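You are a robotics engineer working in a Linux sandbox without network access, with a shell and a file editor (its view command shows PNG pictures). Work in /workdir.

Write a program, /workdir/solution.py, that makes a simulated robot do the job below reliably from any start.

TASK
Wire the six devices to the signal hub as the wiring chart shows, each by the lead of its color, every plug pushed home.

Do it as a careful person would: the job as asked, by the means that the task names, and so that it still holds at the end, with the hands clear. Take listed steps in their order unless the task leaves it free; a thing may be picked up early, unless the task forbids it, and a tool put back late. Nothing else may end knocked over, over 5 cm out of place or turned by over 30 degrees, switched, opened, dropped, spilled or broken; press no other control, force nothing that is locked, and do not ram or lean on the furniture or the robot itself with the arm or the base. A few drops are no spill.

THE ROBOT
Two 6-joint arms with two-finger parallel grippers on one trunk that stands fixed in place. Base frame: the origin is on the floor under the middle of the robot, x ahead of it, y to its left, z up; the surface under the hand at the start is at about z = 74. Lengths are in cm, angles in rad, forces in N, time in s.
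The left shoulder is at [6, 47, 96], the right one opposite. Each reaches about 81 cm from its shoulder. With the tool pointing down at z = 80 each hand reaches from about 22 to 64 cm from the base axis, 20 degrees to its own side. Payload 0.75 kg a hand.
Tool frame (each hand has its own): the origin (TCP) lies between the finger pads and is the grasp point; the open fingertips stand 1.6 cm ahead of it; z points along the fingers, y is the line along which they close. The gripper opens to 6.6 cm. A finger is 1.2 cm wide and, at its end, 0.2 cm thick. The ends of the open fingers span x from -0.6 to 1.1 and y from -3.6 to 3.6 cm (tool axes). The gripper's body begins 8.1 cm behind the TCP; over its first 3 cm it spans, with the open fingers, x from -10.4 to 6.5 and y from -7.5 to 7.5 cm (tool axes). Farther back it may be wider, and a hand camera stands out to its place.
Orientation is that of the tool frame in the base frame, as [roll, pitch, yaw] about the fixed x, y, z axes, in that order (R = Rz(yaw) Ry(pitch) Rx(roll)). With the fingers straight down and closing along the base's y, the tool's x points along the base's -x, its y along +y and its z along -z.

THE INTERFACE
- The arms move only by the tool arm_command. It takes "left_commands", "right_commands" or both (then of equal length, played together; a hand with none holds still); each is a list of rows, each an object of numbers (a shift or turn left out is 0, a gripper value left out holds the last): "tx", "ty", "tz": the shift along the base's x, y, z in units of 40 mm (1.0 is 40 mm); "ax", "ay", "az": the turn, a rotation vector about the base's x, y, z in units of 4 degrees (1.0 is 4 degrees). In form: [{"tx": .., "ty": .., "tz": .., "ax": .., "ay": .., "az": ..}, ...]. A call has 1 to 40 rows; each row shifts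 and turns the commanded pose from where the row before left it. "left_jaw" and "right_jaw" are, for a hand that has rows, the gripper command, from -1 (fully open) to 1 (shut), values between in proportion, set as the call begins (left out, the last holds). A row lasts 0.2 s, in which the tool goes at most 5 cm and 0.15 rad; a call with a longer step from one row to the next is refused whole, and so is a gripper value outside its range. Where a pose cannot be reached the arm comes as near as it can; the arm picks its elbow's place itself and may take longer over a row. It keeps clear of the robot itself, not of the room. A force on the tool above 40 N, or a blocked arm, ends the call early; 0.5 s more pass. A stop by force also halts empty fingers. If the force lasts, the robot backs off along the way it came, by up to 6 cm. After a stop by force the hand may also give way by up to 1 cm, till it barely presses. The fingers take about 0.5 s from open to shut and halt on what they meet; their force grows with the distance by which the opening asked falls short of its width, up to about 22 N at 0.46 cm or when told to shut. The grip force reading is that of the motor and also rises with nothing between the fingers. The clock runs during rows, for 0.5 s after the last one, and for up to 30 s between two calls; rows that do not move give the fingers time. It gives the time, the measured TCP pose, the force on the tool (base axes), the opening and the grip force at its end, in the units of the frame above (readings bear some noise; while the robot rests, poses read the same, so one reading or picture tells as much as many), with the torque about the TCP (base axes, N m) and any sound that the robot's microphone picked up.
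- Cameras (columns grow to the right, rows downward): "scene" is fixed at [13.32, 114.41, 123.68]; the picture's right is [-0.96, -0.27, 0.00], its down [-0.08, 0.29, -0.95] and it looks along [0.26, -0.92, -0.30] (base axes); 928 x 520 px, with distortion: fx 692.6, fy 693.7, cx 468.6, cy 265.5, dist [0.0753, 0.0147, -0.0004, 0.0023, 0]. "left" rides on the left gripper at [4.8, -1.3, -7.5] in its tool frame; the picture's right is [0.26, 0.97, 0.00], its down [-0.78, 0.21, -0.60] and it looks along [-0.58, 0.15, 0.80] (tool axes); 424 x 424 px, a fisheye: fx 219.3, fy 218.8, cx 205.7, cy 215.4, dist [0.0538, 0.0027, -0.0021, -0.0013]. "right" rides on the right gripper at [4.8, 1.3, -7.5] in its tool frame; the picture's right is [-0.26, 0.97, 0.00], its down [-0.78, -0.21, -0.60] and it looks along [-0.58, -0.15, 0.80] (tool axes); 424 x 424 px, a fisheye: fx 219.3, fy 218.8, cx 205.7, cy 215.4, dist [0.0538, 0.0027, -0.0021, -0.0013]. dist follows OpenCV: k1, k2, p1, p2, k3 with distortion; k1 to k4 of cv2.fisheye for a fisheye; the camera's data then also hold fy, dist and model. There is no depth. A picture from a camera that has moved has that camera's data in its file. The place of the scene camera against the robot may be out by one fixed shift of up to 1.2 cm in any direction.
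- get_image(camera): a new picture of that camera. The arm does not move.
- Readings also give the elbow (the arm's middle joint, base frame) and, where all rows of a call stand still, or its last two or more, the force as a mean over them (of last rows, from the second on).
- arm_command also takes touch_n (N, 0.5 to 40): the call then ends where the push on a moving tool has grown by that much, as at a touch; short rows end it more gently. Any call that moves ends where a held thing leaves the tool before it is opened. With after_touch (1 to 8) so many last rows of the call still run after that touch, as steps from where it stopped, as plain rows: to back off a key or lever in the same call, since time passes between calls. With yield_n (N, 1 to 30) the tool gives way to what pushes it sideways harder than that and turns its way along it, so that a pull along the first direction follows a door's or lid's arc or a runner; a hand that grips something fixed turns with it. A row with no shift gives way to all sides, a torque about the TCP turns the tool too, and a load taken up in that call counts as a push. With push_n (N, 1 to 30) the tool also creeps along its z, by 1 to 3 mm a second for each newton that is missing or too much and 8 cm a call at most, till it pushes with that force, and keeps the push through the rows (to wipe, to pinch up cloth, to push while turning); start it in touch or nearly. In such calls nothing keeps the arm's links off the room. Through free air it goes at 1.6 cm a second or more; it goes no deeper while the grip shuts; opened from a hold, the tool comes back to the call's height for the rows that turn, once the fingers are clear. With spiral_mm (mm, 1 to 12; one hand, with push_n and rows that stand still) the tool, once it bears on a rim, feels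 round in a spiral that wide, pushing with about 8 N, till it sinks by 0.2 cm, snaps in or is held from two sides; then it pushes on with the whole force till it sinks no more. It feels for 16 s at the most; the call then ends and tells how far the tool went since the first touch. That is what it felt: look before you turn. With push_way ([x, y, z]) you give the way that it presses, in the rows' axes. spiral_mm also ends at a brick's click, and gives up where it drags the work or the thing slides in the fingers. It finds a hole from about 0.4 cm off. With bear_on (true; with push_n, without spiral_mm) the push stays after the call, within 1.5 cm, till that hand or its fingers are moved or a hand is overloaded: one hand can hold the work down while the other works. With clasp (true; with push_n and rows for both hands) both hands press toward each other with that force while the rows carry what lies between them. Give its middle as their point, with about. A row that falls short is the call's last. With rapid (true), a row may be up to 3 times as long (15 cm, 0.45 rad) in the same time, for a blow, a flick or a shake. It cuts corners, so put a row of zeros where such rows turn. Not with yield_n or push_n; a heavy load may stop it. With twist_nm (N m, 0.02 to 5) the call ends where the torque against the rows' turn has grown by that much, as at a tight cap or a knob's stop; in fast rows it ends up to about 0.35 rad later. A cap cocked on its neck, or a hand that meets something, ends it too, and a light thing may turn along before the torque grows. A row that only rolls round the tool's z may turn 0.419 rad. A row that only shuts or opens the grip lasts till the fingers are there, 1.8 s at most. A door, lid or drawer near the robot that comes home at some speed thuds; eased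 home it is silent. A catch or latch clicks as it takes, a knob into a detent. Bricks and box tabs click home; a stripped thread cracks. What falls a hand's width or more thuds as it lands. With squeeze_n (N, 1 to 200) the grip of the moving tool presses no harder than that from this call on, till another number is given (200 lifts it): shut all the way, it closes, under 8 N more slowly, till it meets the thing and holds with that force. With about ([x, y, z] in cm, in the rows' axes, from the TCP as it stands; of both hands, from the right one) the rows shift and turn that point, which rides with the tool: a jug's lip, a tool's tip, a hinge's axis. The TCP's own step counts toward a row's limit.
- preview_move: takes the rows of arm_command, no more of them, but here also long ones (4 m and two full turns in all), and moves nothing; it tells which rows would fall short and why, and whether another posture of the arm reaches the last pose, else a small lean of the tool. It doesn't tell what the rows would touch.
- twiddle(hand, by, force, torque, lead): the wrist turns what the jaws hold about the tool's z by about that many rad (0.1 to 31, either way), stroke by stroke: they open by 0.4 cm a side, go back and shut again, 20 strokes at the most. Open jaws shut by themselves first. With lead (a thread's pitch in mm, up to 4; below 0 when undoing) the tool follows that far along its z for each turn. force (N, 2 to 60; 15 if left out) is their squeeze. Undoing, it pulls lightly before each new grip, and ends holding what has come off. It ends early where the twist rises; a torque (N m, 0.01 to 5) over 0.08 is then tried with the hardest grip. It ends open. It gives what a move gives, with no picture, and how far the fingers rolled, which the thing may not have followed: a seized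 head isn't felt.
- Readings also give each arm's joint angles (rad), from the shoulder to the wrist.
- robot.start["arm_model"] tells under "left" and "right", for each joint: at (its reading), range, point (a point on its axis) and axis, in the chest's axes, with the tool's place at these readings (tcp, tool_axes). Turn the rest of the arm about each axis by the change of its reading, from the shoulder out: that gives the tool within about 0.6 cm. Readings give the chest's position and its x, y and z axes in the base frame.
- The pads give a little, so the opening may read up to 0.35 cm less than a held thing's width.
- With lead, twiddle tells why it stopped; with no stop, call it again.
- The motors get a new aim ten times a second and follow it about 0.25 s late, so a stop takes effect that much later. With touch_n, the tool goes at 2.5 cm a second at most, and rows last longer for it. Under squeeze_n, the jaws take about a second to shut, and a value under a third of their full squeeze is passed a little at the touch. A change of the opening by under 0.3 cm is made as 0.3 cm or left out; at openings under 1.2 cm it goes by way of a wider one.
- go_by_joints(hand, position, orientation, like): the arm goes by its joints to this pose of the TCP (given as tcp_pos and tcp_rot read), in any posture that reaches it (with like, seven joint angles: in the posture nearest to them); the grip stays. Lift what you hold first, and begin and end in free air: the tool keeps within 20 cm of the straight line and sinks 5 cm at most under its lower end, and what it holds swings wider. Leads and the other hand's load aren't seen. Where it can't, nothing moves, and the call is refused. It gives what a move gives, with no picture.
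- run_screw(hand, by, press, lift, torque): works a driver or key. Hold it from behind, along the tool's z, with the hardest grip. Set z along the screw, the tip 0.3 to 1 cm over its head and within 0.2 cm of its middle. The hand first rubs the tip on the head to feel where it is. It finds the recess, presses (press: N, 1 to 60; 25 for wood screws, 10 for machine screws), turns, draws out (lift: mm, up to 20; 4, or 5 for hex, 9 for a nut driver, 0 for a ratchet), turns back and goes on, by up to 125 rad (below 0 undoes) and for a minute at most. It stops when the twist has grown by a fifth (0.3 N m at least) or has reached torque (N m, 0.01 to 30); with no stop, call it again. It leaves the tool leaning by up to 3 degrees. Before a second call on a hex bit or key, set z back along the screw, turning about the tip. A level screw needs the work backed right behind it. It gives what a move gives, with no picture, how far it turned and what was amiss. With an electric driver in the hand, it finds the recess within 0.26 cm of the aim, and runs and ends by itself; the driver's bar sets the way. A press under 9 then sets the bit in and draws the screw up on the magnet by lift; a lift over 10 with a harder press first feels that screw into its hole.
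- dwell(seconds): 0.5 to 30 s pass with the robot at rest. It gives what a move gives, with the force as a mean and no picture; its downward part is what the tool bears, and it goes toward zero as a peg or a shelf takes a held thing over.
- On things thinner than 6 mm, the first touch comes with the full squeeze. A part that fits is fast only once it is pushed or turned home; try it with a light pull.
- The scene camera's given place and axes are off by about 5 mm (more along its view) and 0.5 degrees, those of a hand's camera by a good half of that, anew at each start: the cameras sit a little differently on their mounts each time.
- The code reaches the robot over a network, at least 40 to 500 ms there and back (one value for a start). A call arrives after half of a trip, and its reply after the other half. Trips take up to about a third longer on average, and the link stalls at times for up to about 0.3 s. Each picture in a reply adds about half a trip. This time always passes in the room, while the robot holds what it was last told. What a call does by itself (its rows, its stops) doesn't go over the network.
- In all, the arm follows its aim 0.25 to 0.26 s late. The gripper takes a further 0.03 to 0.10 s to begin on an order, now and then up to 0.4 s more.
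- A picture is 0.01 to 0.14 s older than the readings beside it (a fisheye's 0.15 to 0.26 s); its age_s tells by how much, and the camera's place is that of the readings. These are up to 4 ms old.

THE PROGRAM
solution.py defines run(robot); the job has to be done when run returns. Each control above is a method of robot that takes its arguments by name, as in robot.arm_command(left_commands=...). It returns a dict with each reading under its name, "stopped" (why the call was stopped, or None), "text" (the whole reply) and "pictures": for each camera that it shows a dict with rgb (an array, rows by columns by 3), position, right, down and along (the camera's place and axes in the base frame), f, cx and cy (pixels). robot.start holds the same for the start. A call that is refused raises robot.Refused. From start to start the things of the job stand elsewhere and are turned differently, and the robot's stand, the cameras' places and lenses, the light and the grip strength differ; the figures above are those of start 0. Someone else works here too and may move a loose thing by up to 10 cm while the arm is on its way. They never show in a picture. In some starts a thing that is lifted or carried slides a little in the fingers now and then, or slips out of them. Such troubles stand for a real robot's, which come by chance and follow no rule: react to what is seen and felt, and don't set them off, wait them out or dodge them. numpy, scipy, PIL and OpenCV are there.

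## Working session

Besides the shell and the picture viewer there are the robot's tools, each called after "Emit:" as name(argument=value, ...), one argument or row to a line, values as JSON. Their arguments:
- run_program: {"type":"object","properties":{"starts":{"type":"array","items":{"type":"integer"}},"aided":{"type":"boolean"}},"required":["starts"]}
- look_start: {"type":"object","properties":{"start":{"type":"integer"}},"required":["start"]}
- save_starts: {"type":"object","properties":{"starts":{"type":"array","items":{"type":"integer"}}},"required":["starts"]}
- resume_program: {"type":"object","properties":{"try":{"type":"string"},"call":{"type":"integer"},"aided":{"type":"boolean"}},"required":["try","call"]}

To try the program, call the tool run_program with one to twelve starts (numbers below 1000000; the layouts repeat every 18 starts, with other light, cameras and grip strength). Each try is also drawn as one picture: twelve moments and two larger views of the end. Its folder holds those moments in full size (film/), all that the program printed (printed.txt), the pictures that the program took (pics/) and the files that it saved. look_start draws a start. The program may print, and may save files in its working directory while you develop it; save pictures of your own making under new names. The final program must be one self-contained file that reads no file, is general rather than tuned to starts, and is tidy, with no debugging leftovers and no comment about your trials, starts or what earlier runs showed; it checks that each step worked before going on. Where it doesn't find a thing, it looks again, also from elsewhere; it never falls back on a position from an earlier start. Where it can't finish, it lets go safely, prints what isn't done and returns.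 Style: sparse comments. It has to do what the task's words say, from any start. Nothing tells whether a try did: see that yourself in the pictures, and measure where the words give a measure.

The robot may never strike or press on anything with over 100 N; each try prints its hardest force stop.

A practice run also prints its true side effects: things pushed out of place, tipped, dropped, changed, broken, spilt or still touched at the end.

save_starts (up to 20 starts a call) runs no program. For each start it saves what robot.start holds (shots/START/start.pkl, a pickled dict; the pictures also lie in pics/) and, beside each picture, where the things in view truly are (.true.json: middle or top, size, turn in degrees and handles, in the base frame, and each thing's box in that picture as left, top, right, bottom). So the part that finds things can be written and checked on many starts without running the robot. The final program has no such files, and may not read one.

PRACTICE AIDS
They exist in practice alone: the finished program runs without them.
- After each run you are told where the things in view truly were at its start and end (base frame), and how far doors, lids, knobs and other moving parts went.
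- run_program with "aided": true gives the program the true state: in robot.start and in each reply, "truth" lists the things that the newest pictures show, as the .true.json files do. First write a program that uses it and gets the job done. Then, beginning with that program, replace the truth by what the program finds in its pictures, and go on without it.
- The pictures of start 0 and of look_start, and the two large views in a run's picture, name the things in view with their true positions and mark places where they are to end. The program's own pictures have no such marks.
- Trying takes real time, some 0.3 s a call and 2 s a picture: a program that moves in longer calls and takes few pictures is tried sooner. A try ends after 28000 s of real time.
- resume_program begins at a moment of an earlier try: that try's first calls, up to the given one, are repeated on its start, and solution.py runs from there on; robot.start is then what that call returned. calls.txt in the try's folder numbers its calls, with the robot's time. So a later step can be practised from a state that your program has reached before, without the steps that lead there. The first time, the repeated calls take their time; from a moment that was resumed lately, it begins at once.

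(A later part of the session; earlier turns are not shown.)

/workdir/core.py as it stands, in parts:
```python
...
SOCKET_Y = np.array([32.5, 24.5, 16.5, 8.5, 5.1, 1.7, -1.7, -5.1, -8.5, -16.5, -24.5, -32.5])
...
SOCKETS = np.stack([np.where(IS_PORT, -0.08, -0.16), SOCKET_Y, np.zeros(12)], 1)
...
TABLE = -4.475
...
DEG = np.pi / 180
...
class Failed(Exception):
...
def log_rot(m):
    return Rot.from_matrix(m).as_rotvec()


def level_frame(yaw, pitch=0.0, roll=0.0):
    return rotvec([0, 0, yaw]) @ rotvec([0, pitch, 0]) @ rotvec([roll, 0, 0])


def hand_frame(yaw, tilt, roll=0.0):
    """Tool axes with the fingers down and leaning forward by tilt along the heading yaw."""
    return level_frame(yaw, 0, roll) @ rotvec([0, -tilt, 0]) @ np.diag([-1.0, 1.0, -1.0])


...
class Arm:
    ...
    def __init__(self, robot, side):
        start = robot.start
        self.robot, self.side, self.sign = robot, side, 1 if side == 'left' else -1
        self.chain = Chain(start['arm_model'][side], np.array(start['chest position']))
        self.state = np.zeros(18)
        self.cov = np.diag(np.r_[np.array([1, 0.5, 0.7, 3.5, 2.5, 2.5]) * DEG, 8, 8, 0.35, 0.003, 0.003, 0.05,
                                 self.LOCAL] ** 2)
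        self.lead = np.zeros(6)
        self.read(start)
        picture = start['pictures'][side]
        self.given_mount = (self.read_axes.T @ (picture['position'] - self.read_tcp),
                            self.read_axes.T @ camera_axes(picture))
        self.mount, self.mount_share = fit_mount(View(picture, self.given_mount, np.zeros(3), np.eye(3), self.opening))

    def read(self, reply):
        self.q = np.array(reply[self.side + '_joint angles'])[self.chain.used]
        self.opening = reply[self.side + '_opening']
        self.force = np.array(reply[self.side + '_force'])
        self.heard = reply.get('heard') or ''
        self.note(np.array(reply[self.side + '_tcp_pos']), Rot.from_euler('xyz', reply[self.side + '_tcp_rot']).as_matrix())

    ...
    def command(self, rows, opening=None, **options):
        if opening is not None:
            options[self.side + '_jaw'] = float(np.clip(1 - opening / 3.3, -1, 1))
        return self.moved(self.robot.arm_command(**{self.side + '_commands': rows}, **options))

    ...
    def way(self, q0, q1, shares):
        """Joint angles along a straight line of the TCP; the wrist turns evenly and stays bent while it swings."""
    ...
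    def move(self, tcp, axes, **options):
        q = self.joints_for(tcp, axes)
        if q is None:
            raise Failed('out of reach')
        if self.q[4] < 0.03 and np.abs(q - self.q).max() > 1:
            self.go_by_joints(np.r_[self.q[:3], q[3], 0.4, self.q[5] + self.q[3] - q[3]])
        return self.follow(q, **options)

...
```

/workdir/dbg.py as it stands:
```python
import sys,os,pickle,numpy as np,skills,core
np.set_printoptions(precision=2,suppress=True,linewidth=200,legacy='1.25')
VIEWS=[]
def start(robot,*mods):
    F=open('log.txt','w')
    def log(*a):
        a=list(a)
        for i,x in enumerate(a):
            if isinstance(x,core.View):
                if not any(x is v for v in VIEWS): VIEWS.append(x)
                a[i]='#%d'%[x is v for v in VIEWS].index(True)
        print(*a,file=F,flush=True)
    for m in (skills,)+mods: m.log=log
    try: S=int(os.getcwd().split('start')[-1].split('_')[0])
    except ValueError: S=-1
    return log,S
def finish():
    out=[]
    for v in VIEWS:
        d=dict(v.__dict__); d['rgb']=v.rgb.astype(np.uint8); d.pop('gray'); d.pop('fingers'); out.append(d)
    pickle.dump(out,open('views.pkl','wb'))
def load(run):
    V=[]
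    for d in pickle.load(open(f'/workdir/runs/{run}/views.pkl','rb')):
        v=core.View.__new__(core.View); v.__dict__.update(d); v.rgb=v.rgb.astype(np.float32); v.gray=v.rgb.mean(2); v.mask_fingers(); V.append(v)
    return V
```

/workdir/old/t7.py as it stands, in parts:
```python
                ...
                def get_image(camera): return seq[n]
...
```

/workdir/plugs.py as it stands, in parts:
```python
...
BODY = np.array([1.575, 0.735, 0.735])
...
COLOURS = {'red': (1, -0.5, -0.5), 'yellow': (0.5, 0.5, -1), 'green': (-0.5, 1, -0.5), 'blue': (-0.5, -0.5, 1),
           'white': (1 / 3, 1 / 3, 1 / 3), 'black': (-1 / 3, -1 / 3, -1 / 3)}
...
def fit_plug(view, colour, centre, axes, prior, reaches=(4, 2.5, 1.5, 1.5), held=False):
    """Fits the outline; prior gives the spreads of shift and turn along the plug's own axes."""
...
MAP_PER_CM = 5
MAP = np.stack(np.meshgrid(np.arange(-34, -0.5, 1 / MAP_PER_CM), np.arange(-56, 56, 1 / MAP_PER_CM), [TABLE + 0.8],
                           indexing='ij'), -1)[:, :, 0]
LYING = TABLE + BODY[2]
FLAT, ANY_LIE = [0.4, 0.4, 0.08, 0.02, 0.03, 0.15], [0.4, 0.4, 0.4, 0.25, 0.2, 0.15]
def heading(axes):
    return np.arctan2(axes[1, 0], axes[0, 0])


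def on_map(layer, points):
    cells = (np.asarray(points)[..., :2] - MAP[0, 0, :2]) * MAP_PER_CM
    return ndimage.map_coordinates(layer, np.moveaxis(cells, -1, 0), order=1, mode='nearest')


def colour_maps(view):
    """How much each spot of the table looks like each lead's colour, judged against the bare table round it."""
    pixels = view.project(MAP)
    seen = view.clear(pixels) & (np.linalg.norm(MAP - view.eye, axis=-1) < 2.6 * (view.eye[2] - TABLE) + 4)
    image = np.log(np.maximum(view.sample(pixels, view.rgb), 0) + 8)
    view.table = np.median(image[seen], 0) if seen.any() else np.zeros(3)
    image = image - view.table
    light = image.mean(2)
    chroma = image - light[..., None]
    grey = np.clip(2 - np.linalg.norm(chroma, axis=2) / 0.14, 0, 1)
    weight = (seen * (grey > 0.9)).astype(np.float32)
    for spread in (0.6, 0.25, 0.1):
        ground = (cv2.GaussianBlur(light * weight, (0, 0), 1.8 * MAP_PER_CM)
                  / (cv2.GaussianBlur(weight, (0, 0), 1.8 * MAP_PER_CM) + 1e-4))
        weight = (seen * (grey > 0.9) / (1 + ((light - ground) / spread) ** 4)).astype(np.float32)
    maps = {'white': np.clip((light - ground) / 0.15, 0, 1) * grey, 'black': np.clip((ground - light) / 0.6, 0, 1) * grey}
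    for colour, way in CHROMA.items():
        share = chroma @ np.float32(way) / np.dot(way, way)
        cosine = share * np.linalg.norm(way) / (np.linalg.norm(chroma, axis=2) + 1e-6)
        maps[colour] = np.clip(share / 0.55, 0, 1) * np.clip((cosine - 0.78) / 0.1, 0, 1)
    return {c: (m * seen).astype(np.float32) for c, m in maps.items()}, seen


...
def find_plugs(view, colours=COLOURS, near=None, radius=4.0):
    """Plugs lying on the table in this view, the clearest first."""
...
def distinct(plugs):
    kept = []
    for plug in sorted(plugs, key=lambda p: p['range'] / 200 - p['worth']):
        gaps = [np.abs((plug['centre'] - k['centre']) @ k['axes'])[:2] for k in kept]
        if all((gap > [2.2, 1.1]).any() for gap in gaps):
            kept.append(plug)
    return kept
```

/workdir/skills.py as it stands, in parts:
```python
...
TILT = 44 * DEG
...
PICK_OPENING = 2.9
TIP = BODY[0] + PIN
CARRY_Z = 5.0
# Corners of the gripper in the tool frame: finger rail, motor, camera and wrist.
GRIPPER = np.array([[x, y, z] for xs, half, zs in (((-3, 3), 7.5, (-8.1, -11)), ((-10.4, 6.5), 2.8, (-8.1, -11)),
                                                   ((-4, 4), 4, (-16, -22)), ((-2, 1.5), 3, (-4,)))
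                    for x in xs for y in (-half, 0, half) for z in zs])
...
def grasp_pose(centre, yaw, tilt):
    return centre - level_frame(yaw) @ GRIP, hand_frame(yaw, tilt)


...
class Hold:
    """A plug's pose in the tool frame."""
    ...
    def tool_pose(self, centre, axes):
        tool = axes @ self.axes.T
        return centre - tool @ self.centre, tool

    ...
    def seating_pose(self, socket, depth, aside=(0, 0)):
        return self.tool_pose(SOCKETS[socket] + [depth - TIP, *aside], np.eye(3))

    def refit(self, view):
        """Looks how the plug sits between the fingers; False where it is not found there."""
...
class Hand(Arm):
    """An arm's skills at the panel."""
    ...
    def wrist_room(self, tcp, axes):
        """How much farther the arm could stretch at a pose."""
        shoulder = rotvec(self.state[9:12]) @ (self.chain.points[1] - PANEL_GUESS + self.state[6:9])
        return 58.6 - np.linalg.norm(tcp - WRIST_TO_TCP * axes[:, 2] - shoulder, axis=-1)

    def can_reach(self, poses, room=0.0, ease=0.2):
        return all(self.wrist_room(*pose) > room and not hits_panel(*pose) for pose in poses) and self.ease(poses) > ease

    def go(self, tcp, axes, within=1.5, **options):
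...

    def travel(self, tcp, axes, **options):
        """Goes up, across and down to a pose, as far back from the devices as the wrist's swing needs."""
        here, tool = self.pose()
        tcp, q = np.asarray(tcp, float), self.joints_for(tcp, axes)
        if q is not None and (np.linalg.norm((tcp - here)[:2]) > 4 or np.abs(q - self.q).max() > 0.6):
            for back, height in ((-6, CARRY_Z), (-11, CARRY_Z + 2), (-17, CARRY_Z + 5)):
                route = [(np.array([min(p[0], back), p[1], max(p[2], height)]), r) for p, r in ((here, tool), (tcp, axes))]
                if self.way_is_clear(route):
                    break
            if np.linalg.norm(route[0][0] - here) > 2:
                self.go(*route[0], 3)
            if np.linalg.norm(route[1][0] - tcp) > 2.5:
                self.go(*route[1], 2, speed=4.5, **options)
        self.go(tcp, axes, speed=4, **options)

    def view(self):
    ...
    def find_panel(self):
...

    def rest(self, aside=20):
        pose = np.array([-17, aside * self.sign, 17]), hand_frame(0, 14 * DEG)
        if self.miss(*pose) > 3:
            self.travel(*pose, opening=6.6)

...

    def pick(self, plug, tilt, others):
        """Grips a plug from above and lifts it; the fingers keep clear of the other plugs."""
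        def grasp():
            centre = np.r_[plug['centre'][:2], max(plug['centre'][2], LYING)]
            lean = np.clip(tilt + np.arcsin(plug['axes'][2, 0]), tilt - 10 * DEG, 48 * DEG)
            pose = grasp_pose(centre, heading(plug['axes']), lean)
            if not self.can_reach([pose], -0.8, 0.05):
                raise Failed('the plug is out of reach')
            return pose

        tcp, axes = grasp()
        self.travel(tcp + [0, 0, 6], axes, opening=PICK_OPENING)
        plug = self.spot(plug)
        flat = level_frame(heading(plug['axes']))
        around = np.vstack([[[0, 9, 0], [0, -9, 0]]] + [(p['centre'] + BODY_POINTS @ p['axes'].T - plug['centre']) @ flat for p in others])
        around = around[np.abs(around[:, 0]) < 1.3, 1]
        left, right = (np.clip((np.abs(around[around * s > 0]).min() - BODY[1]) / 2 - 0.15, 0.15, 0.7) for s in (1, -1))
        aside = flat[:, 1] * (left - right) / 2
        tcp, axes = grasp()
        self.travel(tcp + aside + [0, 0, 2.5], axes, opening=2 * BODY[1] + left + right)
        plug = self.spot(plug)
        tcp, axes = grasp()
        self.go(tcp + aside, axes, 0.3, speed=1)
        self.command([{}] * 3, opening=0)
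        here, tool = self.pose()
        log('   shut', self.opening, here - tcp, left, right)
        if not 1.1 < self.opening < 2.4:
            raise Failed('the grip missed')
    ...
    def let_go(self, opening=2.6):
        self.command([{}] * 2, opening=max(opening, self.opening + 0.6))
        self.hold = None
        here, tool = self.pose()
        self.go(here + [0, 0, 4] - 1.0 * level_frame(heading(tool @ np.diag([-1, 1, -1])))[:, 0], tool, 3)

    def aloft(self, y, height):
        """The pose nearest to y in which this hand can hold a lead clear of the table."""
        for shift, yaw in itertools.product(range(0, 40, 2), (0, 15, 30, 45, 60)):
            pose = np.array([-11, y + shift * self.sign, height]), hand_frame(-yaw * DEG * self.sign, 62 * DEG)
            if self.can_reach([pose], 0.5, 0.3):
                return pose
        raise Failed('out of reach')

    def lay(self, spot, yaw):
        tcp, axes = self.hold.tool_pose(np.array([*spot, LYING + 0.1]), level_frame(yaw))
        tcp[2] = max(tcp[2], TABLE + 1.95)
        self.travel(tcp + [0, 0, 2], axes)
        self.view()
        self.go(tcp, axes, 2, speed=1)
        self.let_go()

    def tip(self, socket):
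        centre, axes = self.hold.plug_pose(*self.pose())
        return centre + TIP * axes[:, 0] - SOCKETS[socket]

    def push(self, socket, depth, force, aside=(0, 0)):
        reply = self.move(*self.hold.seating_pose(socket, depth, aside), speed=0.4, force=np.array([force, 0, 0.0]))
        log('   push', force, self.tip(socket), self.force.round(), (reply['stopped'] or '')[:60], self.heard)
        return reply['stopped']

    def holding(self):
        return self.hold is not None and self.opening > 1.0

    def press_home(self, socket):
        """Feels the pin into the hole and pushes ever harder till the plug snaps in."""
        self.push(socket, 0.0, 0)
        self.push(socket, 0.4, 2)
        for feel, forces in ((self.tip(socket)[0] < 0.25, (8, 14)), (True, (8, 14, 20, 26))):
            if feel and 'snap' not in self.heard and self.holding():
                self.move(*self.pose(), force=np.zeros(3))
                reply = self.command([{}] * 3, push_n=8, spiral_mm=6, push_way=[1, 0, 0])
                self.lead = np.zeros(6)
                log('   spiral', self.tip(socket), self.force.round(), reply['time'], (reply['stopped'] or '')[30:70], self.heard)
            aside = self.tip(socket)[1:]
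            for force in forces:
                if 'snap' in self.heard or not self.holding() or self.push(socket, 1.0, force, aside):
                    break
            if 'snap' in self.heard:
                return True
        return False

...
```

```bash
cd /workdir; python3 - <<'E'
s=open('core.py').read()
s=s.replace("        self.heard = reply.get('heard') or ''\n","        self.heard += reply.get('heard') or ''\n")
s=s.replace("        self.lead = np.zeros(6)\n        self.read(start)","        self.lead, self.heard = np.zeros(6), ''\n        self.read(start)")
open('core.py','w').write(s)

s=open('skills.py').read()
s=s.replace("CARRY_Z = 5.0\n","CARRY_Z = 5.0\nHOIST = np.array([-12.0, 0.0, 42.0])\nHANG_BACK = 3.0\n")
s=s.replace("def rest(self, aside=20):","def rest(self, aside=23):")
a=s.index("    def pick(self"); b=s.index("        tcp, axes = grasp()\n        self.travel(tcp + [0, 0, 6]")
s=s[:a]+'''    def pick(self, plug, tilt, skew, others):
        """Grips a plug from above and lifts it; the fingers keep clear of the other plugs."""
        def grasp():
            centre = np.r_[plug['centre'][:2], max(plug['centre'][2], LYING)]
            lean = np.clip(tilt + np.arcsin(plug['axes'][2, 0]), tilt - 10 * DEG, 48 * DEG)
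            for turn, upright in itertools.product((0, 5, -5, 10, -10), (0, 5)):
                pose = grasp_pose(centre, heading(plug['axes']) + skew + turn * DEG, lean - upright * DEG)
                if abs(skew + turn * DEG) < 24 * DEG and self.can_reach([pose, self.pose()][:1 + near], -0.8, 0.08):
                    return pose
            raise Failed('the plug is out of reach')

        near = False
'''+s[b:]
s=s.replace("        plug = self.spot(plug)\n        flat =","        plug, near = self.spot(plug), True\n        flat =")
s=s.replace("opening=2 * BODY[1] + left + right)","opening=2 * BODY[1] + left + right + 1.5 * abs(skew))")
s=s.replace("opening=PICK_OPENING)","opening=PICK_OPENING + 1.5 * abs(skew))")
a=s.index("    def aloft(self"); b=s.index("    def lay(self")
s=s[:a]+'''    def aloft(self, y):
        """A pose from which a lead hangs clear of the table over y, or None."""
        for tilt, yaw in ((48, 0), (60, 0), (70, 20), (80, 35)):
            yaw *= -self.sign * DEG
            pose = HOIST + [0, y, 0] + HANG_BACK * level_frame(yaw)[:, 0], hand_frame(yaw, tilt * DEG)
            if self.can_reach([pose], 0.3, 0.3):
                return pose

    def hoist(self, start, landing):
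        """Lifts the whole lead off the table, so that it drags nothing along, and sets its far plug down."""
        for y in (start, landing):
            pose = next(filter(None, (self.aloft(y + shift * self.sign) for shift in range(0, 90, 2))))
            self.travel(*pose, within=3)
            if not self.holding():
                raise Failed('the plug has slipped out')
        self.go(pose[0] - [0, 0, 12], pose[1], 3, speed=2)

'''+s[b:]
a=s.index("    def press_home(self")
s=s[:a]+'''    def line_up(self, socket):
        """Brings the pin right before the hole."""
        for attempt in range(5):
            if attempt < 3 and not self.hold.refit(self.view()):
                raise Failed('the plug has slid in the fingers')
            if not self.can_reach([self.hold.seating_pose(socket, 1.0)], -0.5, 0.05):
                raise Failed('the socket is out of reach with this grip')
            tip = self.tip(socket)
            log('   tip', tip)
            if abs(tip[0] + 0.5) < 0.25 and np.linalg.norm(tip[1:]) < 0.14:
                return
            near = tip[0] > -2 and np.linalg.norm(tip[1:]) < 0.6
            self.go(*self.hold.seating_pose(socket, -0.5 if near else -1.3), speed=1.5)

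    def press_home(self, socket):
        """Feels the pin into the hole and pushes ever harder till the plug snaps in."""
        self.heard = ''
        self.push(socket, 0.0, 0)
        self.push(socket, 0.4, 2)
        for feel, forces in ((self.tip(socket)[0] < 0.25, (8, 14)), (True, (8, 14, 20, 26))):
            if feel and 'snap' not in self.heard and self.holding():
                self.move(*self.pose(), force=np.zeros(3))
                reply = self.command([{}] * 3, push_n=8, spiral_mm=4, push_way=[1, 0, 0])
                self.lead = np.zeros(6)
                log('   spiral', self.tip(socket), self.force.round(), reply['time'], (reply['stopped'] or '')[30:70], self.heard)
            aside = self.tip(socket)[1:]
            for force in forces:
                astray = np.linalg.norm(self.tip(socket)[1:]) > 0.55 or self.tip(socket)[0] > 1.45
                if 'snap' in self.heard or astray or not self.holding() or self.push(socket, 1.0, force, aside):
                    return 'snap' in self.heard
        return 'snap' in self.heard

    def insert(self, socket):
        self.travel(*self.hold.seating_pose(socket, -3.5))
        for _ in range(3):
            self.line_up(socket)
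            snapped = self.press_home(socket)
            self.move(*self.pose(), force=np.zeros(3))
            if snapped:
                break
            self.go(self.pose()[0] - [3, 0, 0], self.pose()[1], 3, speed=1)
            if not self.holding():
                raise Failed('the plug has slipped out')
        else:
            raise Failed('the plug did not go in')
        colour = self.hold.colour
        self.empty.discard(socket)
        self.let_go(2.4)
        view = self.view()
        fit = fit_plug(view, colour, SOCKETS[socket] - [BODY[0], 0, 0], np.eye(3), [.4, .05, .05, .1, .03, .03], (5, 3, 1.5, 1.5))
        view.plugs = [fit]
        log('   seat', fit['centre'] - SOCKETS[socket], log_rot(fit['axes']) / DEG, '%.2f' % fit['share'])
'''
s=s.replace("    def travel(self, tcp, axes, **options):","    def travel(self, tcp, axes, within=1.5, **options):").replace("        self.go(tcp, axes, speed=4, **options)\n","        self.go(tcp, axes, within, speed=4, **options)\n")
s=s.replace('''            if np.linalg.norm(route[1][0] - tcp) > 2.5:
                self.go(*route[1], 2, speed=4.5, **options)''','''            if np.linalg.norm(route[1][0] - tcp) > 2.5:
                self.go(*route[1], 3, speed=4.5, **options)''')
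open('skills.py','w').write(s)
E
cat > job.py <<'E'
from skills import *

SLACK_SPAN = 26.0
MIDDLE = np.array([-6.0, 6.0])
DIRECT_GRIPS = [(44, 0), (47, 0), (41, 0), (44, 9), (44, -9), (34, 0), (44, 18), (44, -18), (28, 0)]
OTHER_GRIPS = [(44, 0), (44, 9), (44, -9), (34, 0), (44, 18), (44, -18), (34, 18), (34, -18), (22, 0), (10, 0), (0, 0),
               (10, 18), (10, -18), (-12, 0), (-25, 0)]


def overlap(a, b):
    return max(min(a[1], b[1]) - max(a[0], b[0]), 0)


def spread_heading(apart):
    """The heading that a plug springs to when it lies so far to the left of its twin."""
    return np.sign(apart) * np.clip((np.abs(apart) - 8) * 2, -10, 40) * DEG


class Lead:
    def __init__(self, colour, sockets, empty):
        self.colour, self.sockets, self.empty = colour, sorted(sockets), empty
        self.span = np.sort(SOCKET_Y[self.sockets]) + [-2, 2]
        self.plugs, self.setbacks, self.parked, self.laid = [], 0, 0, 0

    def open_sockets(self):
        return [s for s in self.sockets if s in self.empty]

    def extent(self):
        """The stretch of the table over which the loose plugs and the cord right behind them lie."""
        ys = [p['centre'][1] - back * p['axes'][1, 0] for p in self.plugs for back in (0, 7)]
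        return np.array([min(ys) - 0.5, max(ys) + 0.5])

    def twin(self, plug):
        return next((p for p in self.plugs if p is not plug), None)

    def side(self, plug):
        """+1 for the lead's left end, -1 for its right end."""
        twin, sockets = self.twin(plug), self.open_sockets()
        if twin is None:
            return 1 if min(sockets, key=lambda s: abs(SOCKET_Y[s] - plug['centre'][1])) == self.sockets[0] else -1
        across = plug['axes'][:, 1] + twin['axes'][:, 1]
        return 1 if (plug['centre'] - twin['centre']) @ across > 0 else -1

    def socket(self, side):
        return self.sockets[0 if side > 0 else 1]


class Job:
    def __init__(self, robot):
        self.empty = set(range(12))
        self.hands = [Hand(robot, side, self.empty) for side in ('left', 'right')]
        wiring = {'yellow': (0, 3), 'black': (1, 5), 'red': (2, 4), 'white': (6, 9), 'blue': (8, 10), 'green': (7, 11)}
        self.leads = [Lead(colour, sockets, self.empty) for colour, sockets in wiring.items()]
        self.plugs, self.clutter = [], {}

    def begin(self):
        left, right = self.hands
        left.find_panel()
        left.rest()
        right.state[6:12] = left.state[6:12]
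        right.find_panel()

    def survey(self):
        """Looks over the table; where plugs are missing, also from farther out and from nearer the middle."""
        views = []
        for asides in ((23, 23), (40, 40), (4, 36), (36, 4)):
            for hand, aside in sorted(zip(self.hands, asides), key=lambda pair: -pair[1]):
                hand.rest(aside)
            for hand in self.hands:
                views.append(hand.view())
                views[-1].plugs = [p for p in find_plugs(views[-1]) if p['worth'] > 0.45]
                views[-1].survey = len(views)
            found = distinct([p for view in views for p in view.plugs])
            for lead in self.leads:
                lead.plugs = [p for p in found if p['colour'] == lead.colour][:len(lead.open_sockets())]
            self.plugs = [p for lead in self.leads for p in lead.plugs]
            if len(self.plugs) == len(self.empty):
                break
        nearest = np.argmin([np.linalg.norm(MAP - v.eye, axis=-1) + 999 * ~v.seen for v in views], 0)
        self.clutter = {c: np.choose(nearest, [v.maps[c] for v in views]) > 0.45 for c in COLOURS}
        self.unseen = ~np.any([v.seen for v in views], 0)
        log('SURVEY', len(views), ' '.join('%s(%.0f,%.0f,%d|%.1f)' % (p['colour'][:3], *p['centre'][:2], heading(p['axes']) / DEG, p['worth'])
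                                           for p in sorted(self.plugs, key=lambda p: -p['centre'][1])))

    def free_room(self, lead):
        """For each spot of the table, how far it is from everything but this lead."""
        taken = np.any([m for c, m in self.clutter.items() if c != lead.colour], 0)
        taken = cv2.morphologyEx(taken.astype(np.uint8), cv2.MORPH_OPEN, np.ones((2, 2))).astype(bool)
        for other in self.plugs:
            if other['colour'] != lead.colour:
                taken |= (np.abs((MAP - other['centre']) @ other['axes'])[..., :2] < [TIP + 0.5, BODY[1] + 0.6]).all(-1)
        return ndimage.distance_transform_edt(~taken) / MAP_PER_CM

    def loose(self, but):
        return [lead for lead in self.leads if lead is not but and len(lead.open_sockets()) == 2 and lead.plugs]

    def blockers(self, lead):
        """The loose leads that this one would come to lie over."""
        return [other for other in self.loose(lead) if overlap(other.extent(), lead.span) > 0]

    def takers(self, socket, tilt=TILT):
        return [h for h in self.hands if h.can_reach([grasp_pose(SOCKETS[socket] - [BODY[0], 0, 0], 0, tilt)], 0.5)]

    def grip_for(self, plug, hands, grips):
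        """The first hand, tilt and skew with which a plug can be taken, or None."""
        for tilt, skew in np.array(grips) * DEG:
            tcp, axes = grasp_pose(plug['centre'], heading(plug['axes']) + skew, tilt)
            for hand in sorted(hands(tilt), key=lambda h: -h.wrist_room(tcp, axes)):
                if hand.can_reach([(tcp, axes), (tcp + [0, 0, 7], axes)]):
                    return hand, tilt, skew

    def direct_grip(self, plug, socket):
        return self.grip_for(plug, lambda tilt: self.takers(socket, tilt), DIRECT_GRIPS)

    def pick_cost(self, plug, room, grip):
        body = plug['centre'] + np.outer([-1, 0, 1], plug['axes'][:, 0])
        return (np.clip(2 - on_map(room, body).min(), 0, 2) + 3 * (1 - plug['worth']) + 2 * abs(grip[2])
                + 0.5 * (TILT - grip[1]) + np.random.uniform(0, 0.1))

    def stays_put(self, lead, plug, goal):
        """Whether the other plug can be left lying while this one goes to y = goal."""
        twin = lead.twin(plug)
        if twin is None:
            return len(lead.open_sockets()) == 1
        return 3 < (goal - twin['centre'][1]) * lead.side(plug) < SLACK_SPAN

    def best_start(self, lead):
        """The cheapest plug to go on with: cost, plug, grip, and whether it can go straight to its socket."""
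        room, options = self.free_room(lead), []
        for plug in lead.plugs:
            side, twin = lead.side(plug), lead.twin(plug)
            socket = lead.socket(side)
            direct = self.direct_grip(plug, socket)
            grip = direct or self.grip_for(plug, lambda tilt: self.hands, OTHER_GRIPS)
            if grip:
                cost = self.pick_cost(plug, room, grip) + np.random.uniform(0, 1.5 * lead.setbacks)
                if direct:
                    cost += 0.5 * (not self.stays_put(lead, plug, SOCKET_Y[socket]))
                else:
                    cost += 2.5 + 0.5 * (side * (SOCKET_Y[socket] - plug['centre'][1]) < 0)
                options.append((cost, plug, grip, bool(direct)))
        return min(options, key=lambda o: o[0]) if options else None

    def next_lead(self):
        """A half-plugged lead first; else the one with the fewest others in its way."""
        options = []
        for lead in self.leads:
            start = self.best_start(lead)
            if start:
                others = self.loose(lead)
                cost = 0.2 * start[0] + 2 * lead.setbacks + 3 * (len(lead.open_sockets()) - len(lead.plugs))
                if len(lead.open_sockets()) == 1:
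                    cost -= 8
                else:
                    cost += 2 * len(self.blockers(lead))
                    cost += 3 * any(o.laid > lead.laid and overlap(o.extent(), lead.extent()) for o in others)
                    if not overlap(lead.extent(), MIDDLE) and lead.extent()[0] * lead.span.mean() < 0:
                        cost += 2.5 if any(overlap(o.extent(), MIDDLE) for o in others) else -1
                options.append((cost, lead, start))
        log('   options', ' '.join('%s:%.1f' % (o[1].colour, o[0]) for o in options))
        return min(options, key=lambda o: o[0])[1:] if options else None

    def landing(self, hand, lead, side, goal):
        """Where to set down the far plug of a hoisted lead whose held plug goes to y = goal."""
        room, takers, options = self.free_room(lead), self.takers(lead.socket(-side)) or self.hands, []
        patch = np.array([[x, y] for x in np.arange(-15, -7.5, 1.0) for y in (-1, 0, 1)])
        for gap in np.arange(7, SLACK_SPAN - 2):
            y = goal - side * gap
            pose = grasp_pose(np.array([-11, y, LYING]), -side * spread_heading(gap), TILT)
            cost = (-np.minimum(on_map(room, patch + [0, y]), 3).mean() + 0.05 * abs(gap - 11)
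                    + 0.3 * max(3 - max(h.wrist_room(*pose) for h in takers), 0) + 0.3 * max(abs(y) - 27, 0)
                    + 1.5 * sum(overlap(o.extent(), [y - 3, y + 3]) > 0 for o in self.loose(lead)))
            options.append((cost + 9 * (hand.aloft(y) is None), y))
        return min(options)[1]

    def lay_spot(self, hand, lead, plug, side, hoisted):
        """A bare spot within this hand's reach, from which the plug can go on to its socket."""
        room, options = self.free_room(lead) * ~self.unseen, []
        takers = self.takers(lead.socket(side)) or self.hands
        footprint = np.array([[a, 0, 0] for a in (-2.5, -1, 0, 1, 2.2)])
        anchor = SOCKETS[lead.socket(-side), :2] - [4, 0]
        for y in np.arange(-28, 29, 1.0):
            yaw = 0 if hoisted else spread_heading(y - anchor[1])
            spots = np.array([[x, y, LYING] for x in np.arange(-18, -7, 1.0)])
            giver = hand.wrist_room(*hand.hold.tool_pose(spots, level_frame(yaw)))
            taker = np.max([h.wrist_room(*grasp_pose(spots, yaw, TILT)) for h in takers], 0)
            clear = on_map(room, spots[:, None] + footprint @ level_frame(yaw).T).min(1)
            cost = (-1.5 * np.minimum(clear, 2.6) + 1.2 * np.maximum(3 - taker, 0) + 20 * np.maximum(0.5 - giver, 0)
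                    + 0.04 * abs(y - SOCKET_Y[lead.socket(side)]) + 0.1 * np.abs(spots[:, 0] + 11)
                    + 1.5 * sum(overlap(o.extent(), [y - 2, y + 2]) > 0 for o in self.loose(lead)))
            if len(lead.open_sockets()) == 1:
                cost += np.maximum(np.linalg.norm(spots[:, :2] - anchor, axis=1) - SLACK_SPAN, 0) + 2 * ((y - anchor[1]) * side < 3)
            options.append((cost.min(), spots[cost.argmin(), :2], yaw))
        options.sort(key=lambda o: o[0])
        best = next((o for o in options if hand.can_lay(*o[1:])), options[0])
        log('   lay spot', best)
        return best[1:]

    def make_room(self, hand, *ys):
        for other in self.hands:
            need = max(y * other.sign for y in ys) + 26
            if other is not hand and other.pose()[0][1] * other.sign < need:
                other.rest(np.clip(need, 36, 48))

    def take(self, plug, grip):
        hand = grip[0]
        self.make_room(hand, plug['centre'][1])
        return hand.pick(plug, *grip[1:], [p for p in self.plugs if p is not plug])

    def swing(self, hand, lead, plug, landing):
        start = (lead.twin(plug) or plug)['centre'][1]
        log('   hoist', round(start), '>', landing)
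        self.make_room(hand, start, landing)
        hand.hoist(start, landing)

    def put_down(self, hand, lead, plug, side, anchored):
        hoisted = not anchored and len(lead.open_sockets()) == 2
        spot, yaw = self.lay_spot(hand, lead, plug, side, hoisted)
        if hoisted and not self.stays_put(lead, plug, spot[1]):
            self.swing(hand, lead, plug, self.landing(hand, lead, side, spot[1]))
        self.make_room(hand, spot[1])
        hand.lay(spot, yaw)

    def bring(self, lead, plug, grip):
        """Takes a plug to its socket; where that cannot be done in one go, lays it down in a better place."""
        hand, side, landed = grip[0], lead.side(plug), False
        socket = lead.socket(side)
        log('====', hand.side, plug['colour'], plug['centre'], socket, round(grip[1] / DEG), round(grip[2] / DEG))
        try:
            if self.take(plug, grip) and hand.can_reach([hand.hold.seating_pose(socket, 1.0)], -0.3, 0.1):
                if not self.stays_put(lead, plug, SOCKET_Y[socket]):
                    self.swing(hand, lead, plug, self.landing(hand, lead, side, SOCKET_Y[socket]))
                landed = True
                self.make_room(hand, SOCKET_Y[socket])
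                hand.insert(socket)
                return
        except Failed as reason:
            log('FAILED', reason)
            lead.setbacks += 1
        if hand.holding():
            self.put_down(hand, lead, plug, side, landed)
        else:
            hand.let_go()

    def park(self, lead, waiting):
        """Moves a lead out of the way of those that have to be plugged before it; False where it cannot."""
        room, first, options = self.free_room(lead), [waiting] + self.blockers(lead), []
        for plug, hand in itertools.product(lead.plugs, self.hands):
            grip = self.grip_for(plug, lambda tilt: [hand], OTHER_GRIPS)
            for middle in np.arange(0, 45, 1.0) * hand.sign if grip else ():
                place, cost = middle + np.array([-6, 6]), self.pick_cost(plug, room, grip) + 0.03 * abs(middle)
                for other in self.loose(lead):
                    cost += (overlap(place, other.span) + overlap(place, other.extent())) * (3 if other in first else 0.2)
                spot = np.array([-11, middle + 4.5 * lead.side(plug)])
                cost -= min(on_map(room, spot + [[-2, 0], [0, 0], [2, 0]]).min(), 2.5)
                options.append((cost, plug, grip, spot, middle - 4.5 * lead.side(plug)))
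        if not options:
            return False
        _, plug, grip, spot, landing = min(options, key=lambda o: o[0])
        log('====', grip[0].side, plug['colour'], plug['centre'], 'park', round(grip[1] / DEG), round(grip[2] / DEG))
        lead.parked += 1
        self.take(plug, grip)
        self.swing(grip[0], lead, plug, landing)
        log('   lay spot', spot)
        grip[0].lay(spot, next((yaw for yaw in np.array([10, 20, 0, 30, -10]) * DEG * grip[0].sign if grip[0].can_lay(spot, yaw)), 0))
        return True

    def step(self, number):
        self.survey()
        choice = self.next_lead()
        if choice is None:
            return False
        lead, (_, plug, grip, _) = choice
        blockers = [b for b in self.blockers(lead) if b.parked < 2] if len(lead.open_sockets()) == 2 else []
        for blocker in sorted(blockers, key=lambda b: -b.laid):
            blocker.laid = number
            if self.park(blocker, lead):
                return True
        lead.laid = number
        self.bring(lead, plug, grip)
        return True

    def work(self):
        self.begin()
        for number in range(1, 28):
            try:
                if not self.step(number):
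                    break
            except Failed as reason:
                log('FAILED2', reason)
                for hand in self.hands:
                    if hand.opening < 6:
                        hand.set_down()
        log('END', self.empty)
E
python3 - <<'E'
s=open('/workdir/skills.py').read()
a=s.index("    def lay(self"); b=s.index("    def tip(self")
s=s[:a]+'''    def lay_pose(self, spot, yaw):
        tcp, axes = self.hold.tool_pose(np.array([*spot, LYING + 0.1]), level_frame(yaw))
        return np.r_[tcp[:2], max(tcp[2], TABLE + 1.95)], axes

    def can_lay(self, spot, yaw):
        tcp, axes = self.lay_pose(spot, yaw)
        return self.can_reach([(tcp, axes), (tcp + [0, 0, 6], axes)], 0, 0.12)

    def lay(self, spot, yaw):
        tcp, axes = self.lay_pose(spot, yaw)
        self.travel(tcp + [0, 0, 2], axes)
        self.view()
        self.go(*self.lay_pose(spot, yaw), 2, speed=1)
        self.let_go()

    def set_down(self):
        """Lays what the hand holds on the table near by."""
        if self.holding():
            here = self.pose()[0]
            for shift, yaw in itertools.product((0, 4, -4, 8, -8), np.array([0, 20, -20, 40, -40]) * DEG):
                if self.can_lay([-12, here[1] + shift], yaw):
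                    return self.lay([-12, here[1] + shift], yaw)
        self.let_go()

'''+s[b:]
open('/workdir/skills.py','w').write(s)
E
cat > solution.py <<'E'
import sys,traceback; sys.path.insert(0,'/workdir')
import job,dbg
def run(robot):
    log,S=dbg.start(robot,job)
    try: job.Job(robot).work()
    except Exception: log(traceback.format_exc())
    dbg.finish(); robot.get_image(camera='scene')
E
cp solution.py stub.py
cat > t2.py <<'E'
import dbg,pickle,time,job,skills,sys
from job import *
job.log=skills.log=print
class R: pass
for run in sys.argv[1].split(','):
    r=R(); r.start=pickle.load(open('shots/%d/start.pkl'%(int(run.split('start')[1])%18),'rb'))
    J=Job(r); V=[v for v in dbg.load(run) if getattr(v,'survey',0)]; n=int(sys.argv[2])*2 if len(sys.argv)>2 else 0
    for h,v in zip(J.hands,V[n:n+2]):
        h.state[7]=4
        h.rest=lambda *a:None; h.view=lambda v=v:v
        def pick(plug,tilt,skew,o,h=h):
            t,R_=grasp_pose(plug['centre'],0,tilt); h.hold=Hold('x',R_.T@(plug['centre']-t),R_.T); h.opening=1.4; return True
        h.pick=pick; h.hoist=lambda *a:None; h.lay=lambda *a:print('lay',a); h.insert=lambda s:print('insert',s)
    t=time.time(); J.step(1); print(time.time()-t)
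    for l in J.leads:
        s=J.best_start(l)
        if s: t=time.time(); J.bring(l,s[1],s[2]); print(round(time.time()-t,1))
E
python3 t2.py 013_start0,013_start3,013_start7
```

```text
SURVEY 2 blu(-4,38,-17|1.0) blu(-6,30,-16|1.0) red(-6,22,-25|1.0) red(-10,14,-26|1.0) whi(-6,3,-7|1.0) yel(-14,-1,3|1.0) whi(-7,-5,-2|1.0) yel(-12,-9,10|1.0) bla(-10,-16,20|1.0) bla(-8,-23,20|1.0) gre(-6,-28,4|1.0) gre(-5,-36,6|1.0)
   options yellow:4.3 black:6.7 red:2.1 white:4.1 blue:7.3 green:6.3
==== right white [-7.12 -5.36 -3.67] park 44 0
   hoist 3 > -39.5
   lay spot [-11.  -48.5]
lay (array([-11. , -48.5]), 0)
2.412562608718872
==== left yellow [-13.62  -0.87  -3.7 ] 0 44 0
   hoist -9 > 9.5
insert 0
0.0
==== right black [ -7.68 -23.08  -3.7 ] 5 44 -18
   hoist -16 > 8.7
insert 5
0.0
==== left red [-6.29 21.59 -3.79] 2 44 0
   hoist 14 > 8.5
insert 2
0.1
==== right white [-7.12 -5.36 -3.67] 9 44 0
insert 9
0.0
==== left blue [-6.26 30.42 -3.77] 10 44 9
   lay spot (-2.6000000000000005, array([-11.,   8.]), 0)
   hoist 38 > 19.0
lay (array([-11.,   8.]), 0)
0.1
==== right green [ -5.75 -27.92  -3.99] 7 41 0
   hoist -36 > -20.1
insert 7
0.0
SURVEY 8 blu(-7,37,21|0.8) blu(-4,30,19|1.0) red(-7,24,-11|0.9) red(-9,16,-16|1.0) whi(-7,7,3|1.0) whi(-7,-1,4|1.0) bla(-8,-6,-2|1.0) yel(-5,-10,-2|1.0) bla(-8,-14,-3|1.0) yel(-6,-18,-7|1.0) gre(-4,-32,30|1.0)
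   options yellow:9.0 black:4.1 red:2.2 white:4.2 blue:7.0 green:7.3
==== left white [-7.18  6.81 -3.71] park 44 0
   hoist -1 > 39.5
   lay spot [-11.   48.5]
lay (array([-11. ,  48.5]), 0.5235987755982988)
10.039245367050171
==== right yellow [ -4.9  -10.15  -3.83] 0 44 0
   lay spot (-3.0400000000000005, array([-11.,  11.]), 0)
   hoist -18 > 3.0
lay (array([-11.,  11.]), 0)
0.1
==== right black [ -8.37 -14.32  -3.74] 5 44 0
   hoist -6 > 11.7
insert 5
0.0
==== left red [-6.6  23.8  -3.81] 2 44 0
   hoist 16 > 2.5
insert 2
0.0
==== right white [-6.6  -1.13 -3.7 ] 9 44 0
insert 9
0.0
==== left blue [-4.1  30.01 -3.79] 10 44 0
   lay spot (-2.0200000000000005, array([-16.,  10.]), 0)
   hoist 37 > 21.0
lay (array([-16.,  10.]), 0)
0.1
==== right green [ -4.48 -31.95  -3.76] 11 41 0
   hoist -32 > -23.5
insert 11
0.0
SURVEY 8 blu(-14,37,-7|1.0) blu(-15,29,-6|1.0) red(-8,24,5|1.0) red(-7,16,5|1.0) whi(-12,3,-10|1.0) yel(-4,-2,-4|1.0) whi(-14,-5,-7|1.0) yel(-4,-10,-5|1.0) bla(-11,-16,-5|1.0) bla(-12,-24,-4|1.0) gre(-3,-34,30|1.0)
   options yellow:4.2 black:6.6 red:2.2 white:4.2 blue:7.2 green:9.2
==== left white [-12.19   3.34  -3.71] park 44 0
   hoist -5 > 39.5
   lay spot [-11.   48.5]
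lay (array([-11. ,  48.5]), 0.5235987755982988)
8.368990898132324
==== left yellow [-3.67 -2.3  -3.75] 0 44 -9
   hoist -10 > 10.5
insert 0
0.0
==== right black [-11.95 -23.74  -3.7 ] 5 44 0
   hoist -16 > 10.7
insert 5
0.0
==== left red [-6.8  15.97 -3.77] 4 44 0
insert 4
0.0
==== right white [-12.19   3.34  -3.71] 6 44 0
insert 6
0.0
==== left blue [-14.54  28.86  -3.77] 10 44 0
   lay spot (-2.6000000000000005, array([-11.,   8.]), 0)
   hoist 37 > 19.0
lay (array([-11.,   8.]), 0)
0.1
==== right green [ -3.33 -33.79  -3.79] 11 44 0
   hoist -34 > -19.5
insert 11
0.0
```

```bash
cd /workdir; python3 - <<'E'
s=open('job.py').read()
s=s.replace("self.pick_cost(plug, room, grip) + 0.03 * abs(middle)\n","self.pick_cost(plug, room, grip) + 0.06 * abs(middle - lead.span.mean())\n")
s=s.replace("cost += 0.5 * (not self.stays_put","cost += 0.8 * (not self.stays_put")
open('job.py','w').write(s)
s=open('plugs.py').read()
s=s.replace("np.arange(-34, -0.5, 1 / MAP_PER_CM)","np.arange(-34, 5, 1 / MAP_PER_CM)")
s=s.replace("LYING = TABLE","BARE = (MAP[..., 0] < -0.5) | (np.abs(MAP[..., 1]) > 36.5)\nLYING = TABLE")
s=s.replace("seen = view.clear(pixels) & (np","seen = BARE & view.clear(pixels) & (np")
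open('plugs.py','w').write(s)
E
python3 t2.py 013_start3,013_start7,013_start14 | grep -E -A3 'SURVEY' | cut -c1-260
```

```text
SURVEY 8 blu(-7,37,21|0.8) blu(-4,30,19|1.0) red(-7,24,-11|0.9) red(-9,16,-16|1.0) whi(-7,7,3|1.0) whi(-7,-1,4|1.0) bla(-8,-6,-2|1.0) yel(-5,-10,-2|1.0) bla(-8,-14,-3|1.0) yel(-6,-18,-7|1.0) gre(-4,-32,30|1.0)
   options yellow:9.0 black:4.2 red:2.2 white:4.2 blue:7.0 green:7.4
==== right white [-7.18  6.81 -3.71] park 44 0
   hoist -1 > -48.5
--
SURVEY 8 blu(-14,37,-7|1.0) blu(-15,29,-6|1.0) red(-8,24,5|1.0) red(-7,16,5|1.0) whi(-12,3,-10|1.0) yel(-4,-2,-4|1.0) whi(-14,-5,-7|1.0) yel(-4,-10,-5|1.0) bla(-11,-16,-5|1.0) bla(-12,-24,-4|1.0) gre(-3,-34,30|1.0)
   options yellow:4.2 black:6.7 red:2.2 white:4.2 blue:7.2 green:9.3
==== right white [-12.19   3.34  -3.71] park 44 0
   hoist -5 > -42.5
--
SURVEY 2 blu(-13,38,39|1.0) blu(-8,32,36|1.0) red(-10,24,-3|1.0) red(-11,16,-5|1.0) whi(-5,11,3|1.0) whi(-9,3,6|1.0) yel(-6,-2,-16|1.0) yel(-8,-9,-14|1.0) bla(-14,-14,16|1.0) bla(-12,-22,15|1.0) gre(-10,-27,8|1.0) gre(-9,-35,8|1.0)
   options yellow:6.4 black:8.7 red:2.0 white:4.3 blue:7.3 green:4.3
==== right white [-8.51  2.98 -3.67] park 44 0
   hoist 11 > -38.5
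```

Emit:
run_program(
  starts=[0,14,3,7],
)

```text
start 0: the program ran to its end; ended at 1415 s after 655 calls; force stops 0; side effects: none; picture: runs/015_start0/film.png
truly, at the start (base frame, cm): yellow lead middle [27.2, -10.6, 74.4]; yellow plug middle [38.4, -4.9, 74.7], turned -86.0 degrees; yellow plug middle [39.9, -13.1, 74.7], turned -81.0 degrees; black lead middle [31.7, -27.6, 74.3]; black plug middle [41.6, -19.6, 74.7], turned -70.0 degrees; black plug middle [44.4, -27.1, 74.7], turned -70.0 degrees; red lead middle [33.2, 19.4, 74.3]; red plug middle [45.7, 17.6, 74.7], turned -117.0 degrees; red plug middle [42.1, 10.4, 74.7], turned -117.0 degrees; white lead middle [33.8, -3.9, 74.3]; white plug middle [46.4, -1.5, 74.7], turned -97.0 degrees; white plug middle [45.0, -9.4, 74.7], turned -92.0 degrees; blue lead middle [35.6, 33.9, 74.3]; blue plug middle [48.3, 34.1, 74.7], turned -108.0 degrees; blue plug middle [45.8, 26.4, 74.7], turned -108.0 degrees; green lead middle [34.6, -37.2, 74.3]
truly, at the end (base frame, cm): yellow lead middle [40.0, 16.6, 76.2]; yellow plug middle [50.3, 28.5, 78.5], turned -89.0 degrees; yellow plug middle [50.4, 4.5, 78.5], turned -90.0 degrees; black lead middle [39.7, 9.0, 76.2]; black plug middle [50.3, 20.5, 78.4], turned -90.0 degrees; black plug middle [50.4, -2.3, 78.5], turned -90.0 degrees; red lead middle [38.6, 7.0, 76.0]; red plug middle [50.4, 12.5, 78.5], turned -89.0 degrees; red plug middle [50.3, 1.2, 78.4], turned -92.0 degrees; white lead middle [38.9, -13.2, 76.0]; white plug middle [50.4, -5.7, 78.5], turned -90.0 degrees; white plug middle [50.4, -20.5, 78.5], turned -90.0 degrees; blue lead middle [39.1, -20.4, 75.8]; blue plug middle [50.4, -12.5, 78.5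], turned -91.0 degrees; blue plug middle [50.3, -28.5, 78.5], turned -91.0 degrees; green lead middle [34.4, -9.7, 77.0]

start 14: the program did not end by itself; ended at 1000 s after 603 calls; force stops 0; side effects: none; picture: runs/015_start14/film.png
truly, at the start (base frame, cm): yellow lead middle [33.1, -6.1, 74.4]; yellow plug middle [45.6, -5.7, 74.7], turned -107.0 degrees; yellow plug middle [43.8, -13.2, 74.7], turned -106.0 degrees; black lead middle [27.2, -25.0, 74.3]; black plug middle [37.7, -17.9, 74.7], turned -74.0 degrees; black plug middle [39.9, -25.6, 74.7], turned -74.0 degrees; red lead middle [29.4, 16.6, 74.5]; red plug middle [41.8, 19.7, 74.8], turned -94.0 degrees; red plug middle [41.1, 11.8, 74.7], turned -95.0 degrees; white lead middle [33.1, 2.5, 74.4]; white plug middle [46.5, 6.3, 74.7], turned -86.0 degrees; white plug middle [43.6, -1.1, 74.8], turned -83.0 degrees; blue lead middle [31.8, 23.9, 74.3]; blue plug middle [39.2, 34.3, 74.7], turned -54.0 degrees; blue plug middle [43.9, 27.8, 74.7], turned -54.0 degrees; green lead middle [31.0, -37.5, 74.3]
truly, at the end (base frame, cm): yellow lead middle [40.4, 16.8, 76.8]; yellow plug middle [50.3, 28.4, 78.5], turned -89.0 degrees; yellow plug middle [50.4, 4.5, 78.5], turned 91.0 degrees; black lead middle [49.5, 9.0, 79.3]; black plug middle [50.4, 20.5, 78.5], turned 90.0 degrees; black plug middle [50.1, -2.2, 78.4], turned -96.0 degrees; red lead middle [38.7, 6.4, 76.1]; red plug middle [50.3, 12.5, 78.5], turned -90.0 degrees; red plug middle [50.4, 1.1, 78.5], turned -90.0 degrees; white lead middle [38.9, -13.4, 76.0]; white plug middle [50.4, -5.7, 78.4], turned -90.0 degrees; white plug middle [50.4, -20.5, 78.5], turned -90.0 degrees; blue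 lead middle [39.0, -21.1, 76.3]; blue plug middle [50.4, -12.5, 78.5], turned 72.0 degrees; blue plug middle [50.2, -28.5, 78.5], turned -91.0 degrees; green lead middle [40.7, -22.7, 76.2]

start 3: the program ran to its end; ended at 1123 s after 666 calls; force stops 0; side effects: none; picture: runs/015_start3/film.png
truly, at the start (base frame, cm): yellow lead middle [34.5, -16.7, 74.4]; yellow plug middle [47.0, -14.3, 74.7], turned -95.0 degrees; yellow plug middle [45.9, -22.3, 74.7], turned -98.0 degrees; black lead middle [31.7, -14.0, 74.3]; black plug middle [43.8, -10.4, 74.7], turned -92.0 degrees; black plug middle [43.7, -18.4, 74.7], turned -93.0 degrees; red lead middle [32.6, 19.0, 74.5]; red plug middle [45.4, 19.8, 74.8], turned -103.0 degrees; red plug middle [43.2, 12.1, 74.7], turned -107.0 degrees; white lead middle [33.2, -2.1, 74.3]; white plug middle [44.9, 2.8, 74.7], turned -86.0 degrees; white plug middle [45.5, -5.2, 74.7], turned -86.0 degrees; blue lead middle [35.1, 25.4, 74.3]; blue plug middle [44.8, 33.3, 74.7], turned -71.0 degrees; blue plug middle [48.0, 25.9, 74.7], turned -71.0 degrees; green lead middle [39.3, -45.5, 74.3]
truly, at the end (base frame, cm): yellow lead middle [41.5, 15.8, 76.5]; yellow plug middle [50.4, 4.5, 78.5], turned 90.0 degrees; yellow plug middle [50.3, 28.4, 78.5], turned -89.0 degrees; black lead middle [39.7, 9.1, 76.3]; black plug middle [50.4, 20.5, 78.5], turned -90.0 degrees; black plug middle [50.4, -2.3, 78.5], turned -90.0 degrees; red lead middle [38.8, 6.9, 75.8]; red plug middle [50.4, 12.5, 78.5], turned -90.0 degrees; red plug middle [50.4, 1.1, 78.4], turned -90.0 degrees; white lead middle [38.2, -11.2, 75.8]; white plug middle [50.3, -5.8, 78.4], turned 91.0 degrees; white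 plug middle [41.8, -22.9, 75.0], turned 40.0 degrees; blue lead middle [39.2, -19.8, 75.8]; blue plug middle [50.4, -12.5, 78.5], turned -89.0 degrees; blue plug middle [50.3, -28.5, 78.5], turned -91.0 degrees; green lead middle [40.7, -22.9, 76.2]

start 7: the program ran to its end; ended at 1292 s after 612 calls; force stops 0; side effects: none; picture: runs/015_start7/film.png
truly, at the start (base frame, cm): yellow lead middle [36.1, -9.4, 74.3]; yellow plug middle [48.4, -6.4, 74.7], turned -95.0 degrees; yellow plug middle [47.8, -14.3, 74.7], turned -95.0 degrees; black lead middle [28.4, -22.7, 74.3]; black plug middle [40.8, -19.7, 74.7], turned -95.0 degrees; black plug middle [40.1, -27.7, 74.7], turned -95.0 degrees; red lead middle [32.9, 14.8, 74.3]; red plug middle [44.5, 19.9, 74.7], turned -85.0 degrees; red plug middle [45.2, 12.0, 74.7], turned -85.0 degrees; white lead middle [27.0, -2.7, 74.4]; white plug middle [39.9, -0.7, 74.7], turned -100.0 degrees; white plug middle [37.9, -8.9, 74.8], turned -98.0 degrees; blue lead middle [26.1, 30.2, 74.3]; blue plug middle [38.5, 32.8, 74.7], turned -97.0 degrees; blue plug middle [37.5, 24.8, 74.7], turned -97.0 degrees; green lead middle [40.4, -47.3, 74.3]
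truly, at the end (base frame, cm): yellow lead middle [40.0, 17.3, 76.1]; yellow plug middle [50.4, 28.5, 78.5], turned -90.0 degrees; yellow plug middle [50.2, 4.6, 78.5], turned -92.0 degrees; black lead middle [39.8, 8.9, 76.2]; black plug middle [50.3, 20.4, 78.6], turned -88.0 degrees; black plug middle [50.4, -2.3, 78.5], turned -90.0 degrees; red lead middle [39.1, 7.9, 76.9]; red plug middle [50.4, 12.5, 78.4], turned -90.0 degrees; red plug middle [50.2, 1.1, 78.5], turned -90.0 degrees; white lead middle [39.1, -14.6, 76.1]; white plug middle [50.4, -5.7, 78.5], turned -90.0 degrees; white plug middle [50.4, -20.5, 78.5], turned -89.0 degrees; blue lead middle [39.8, -17.9, 76.0]; blue plug middle [50.3, -12.5, 78.4], turned -91.0 degrees; blue plug middle [50.4, -28.5, 78.5], turned -90.0 degrees; green lead middle [40.7, -22.7, 76.3]
```

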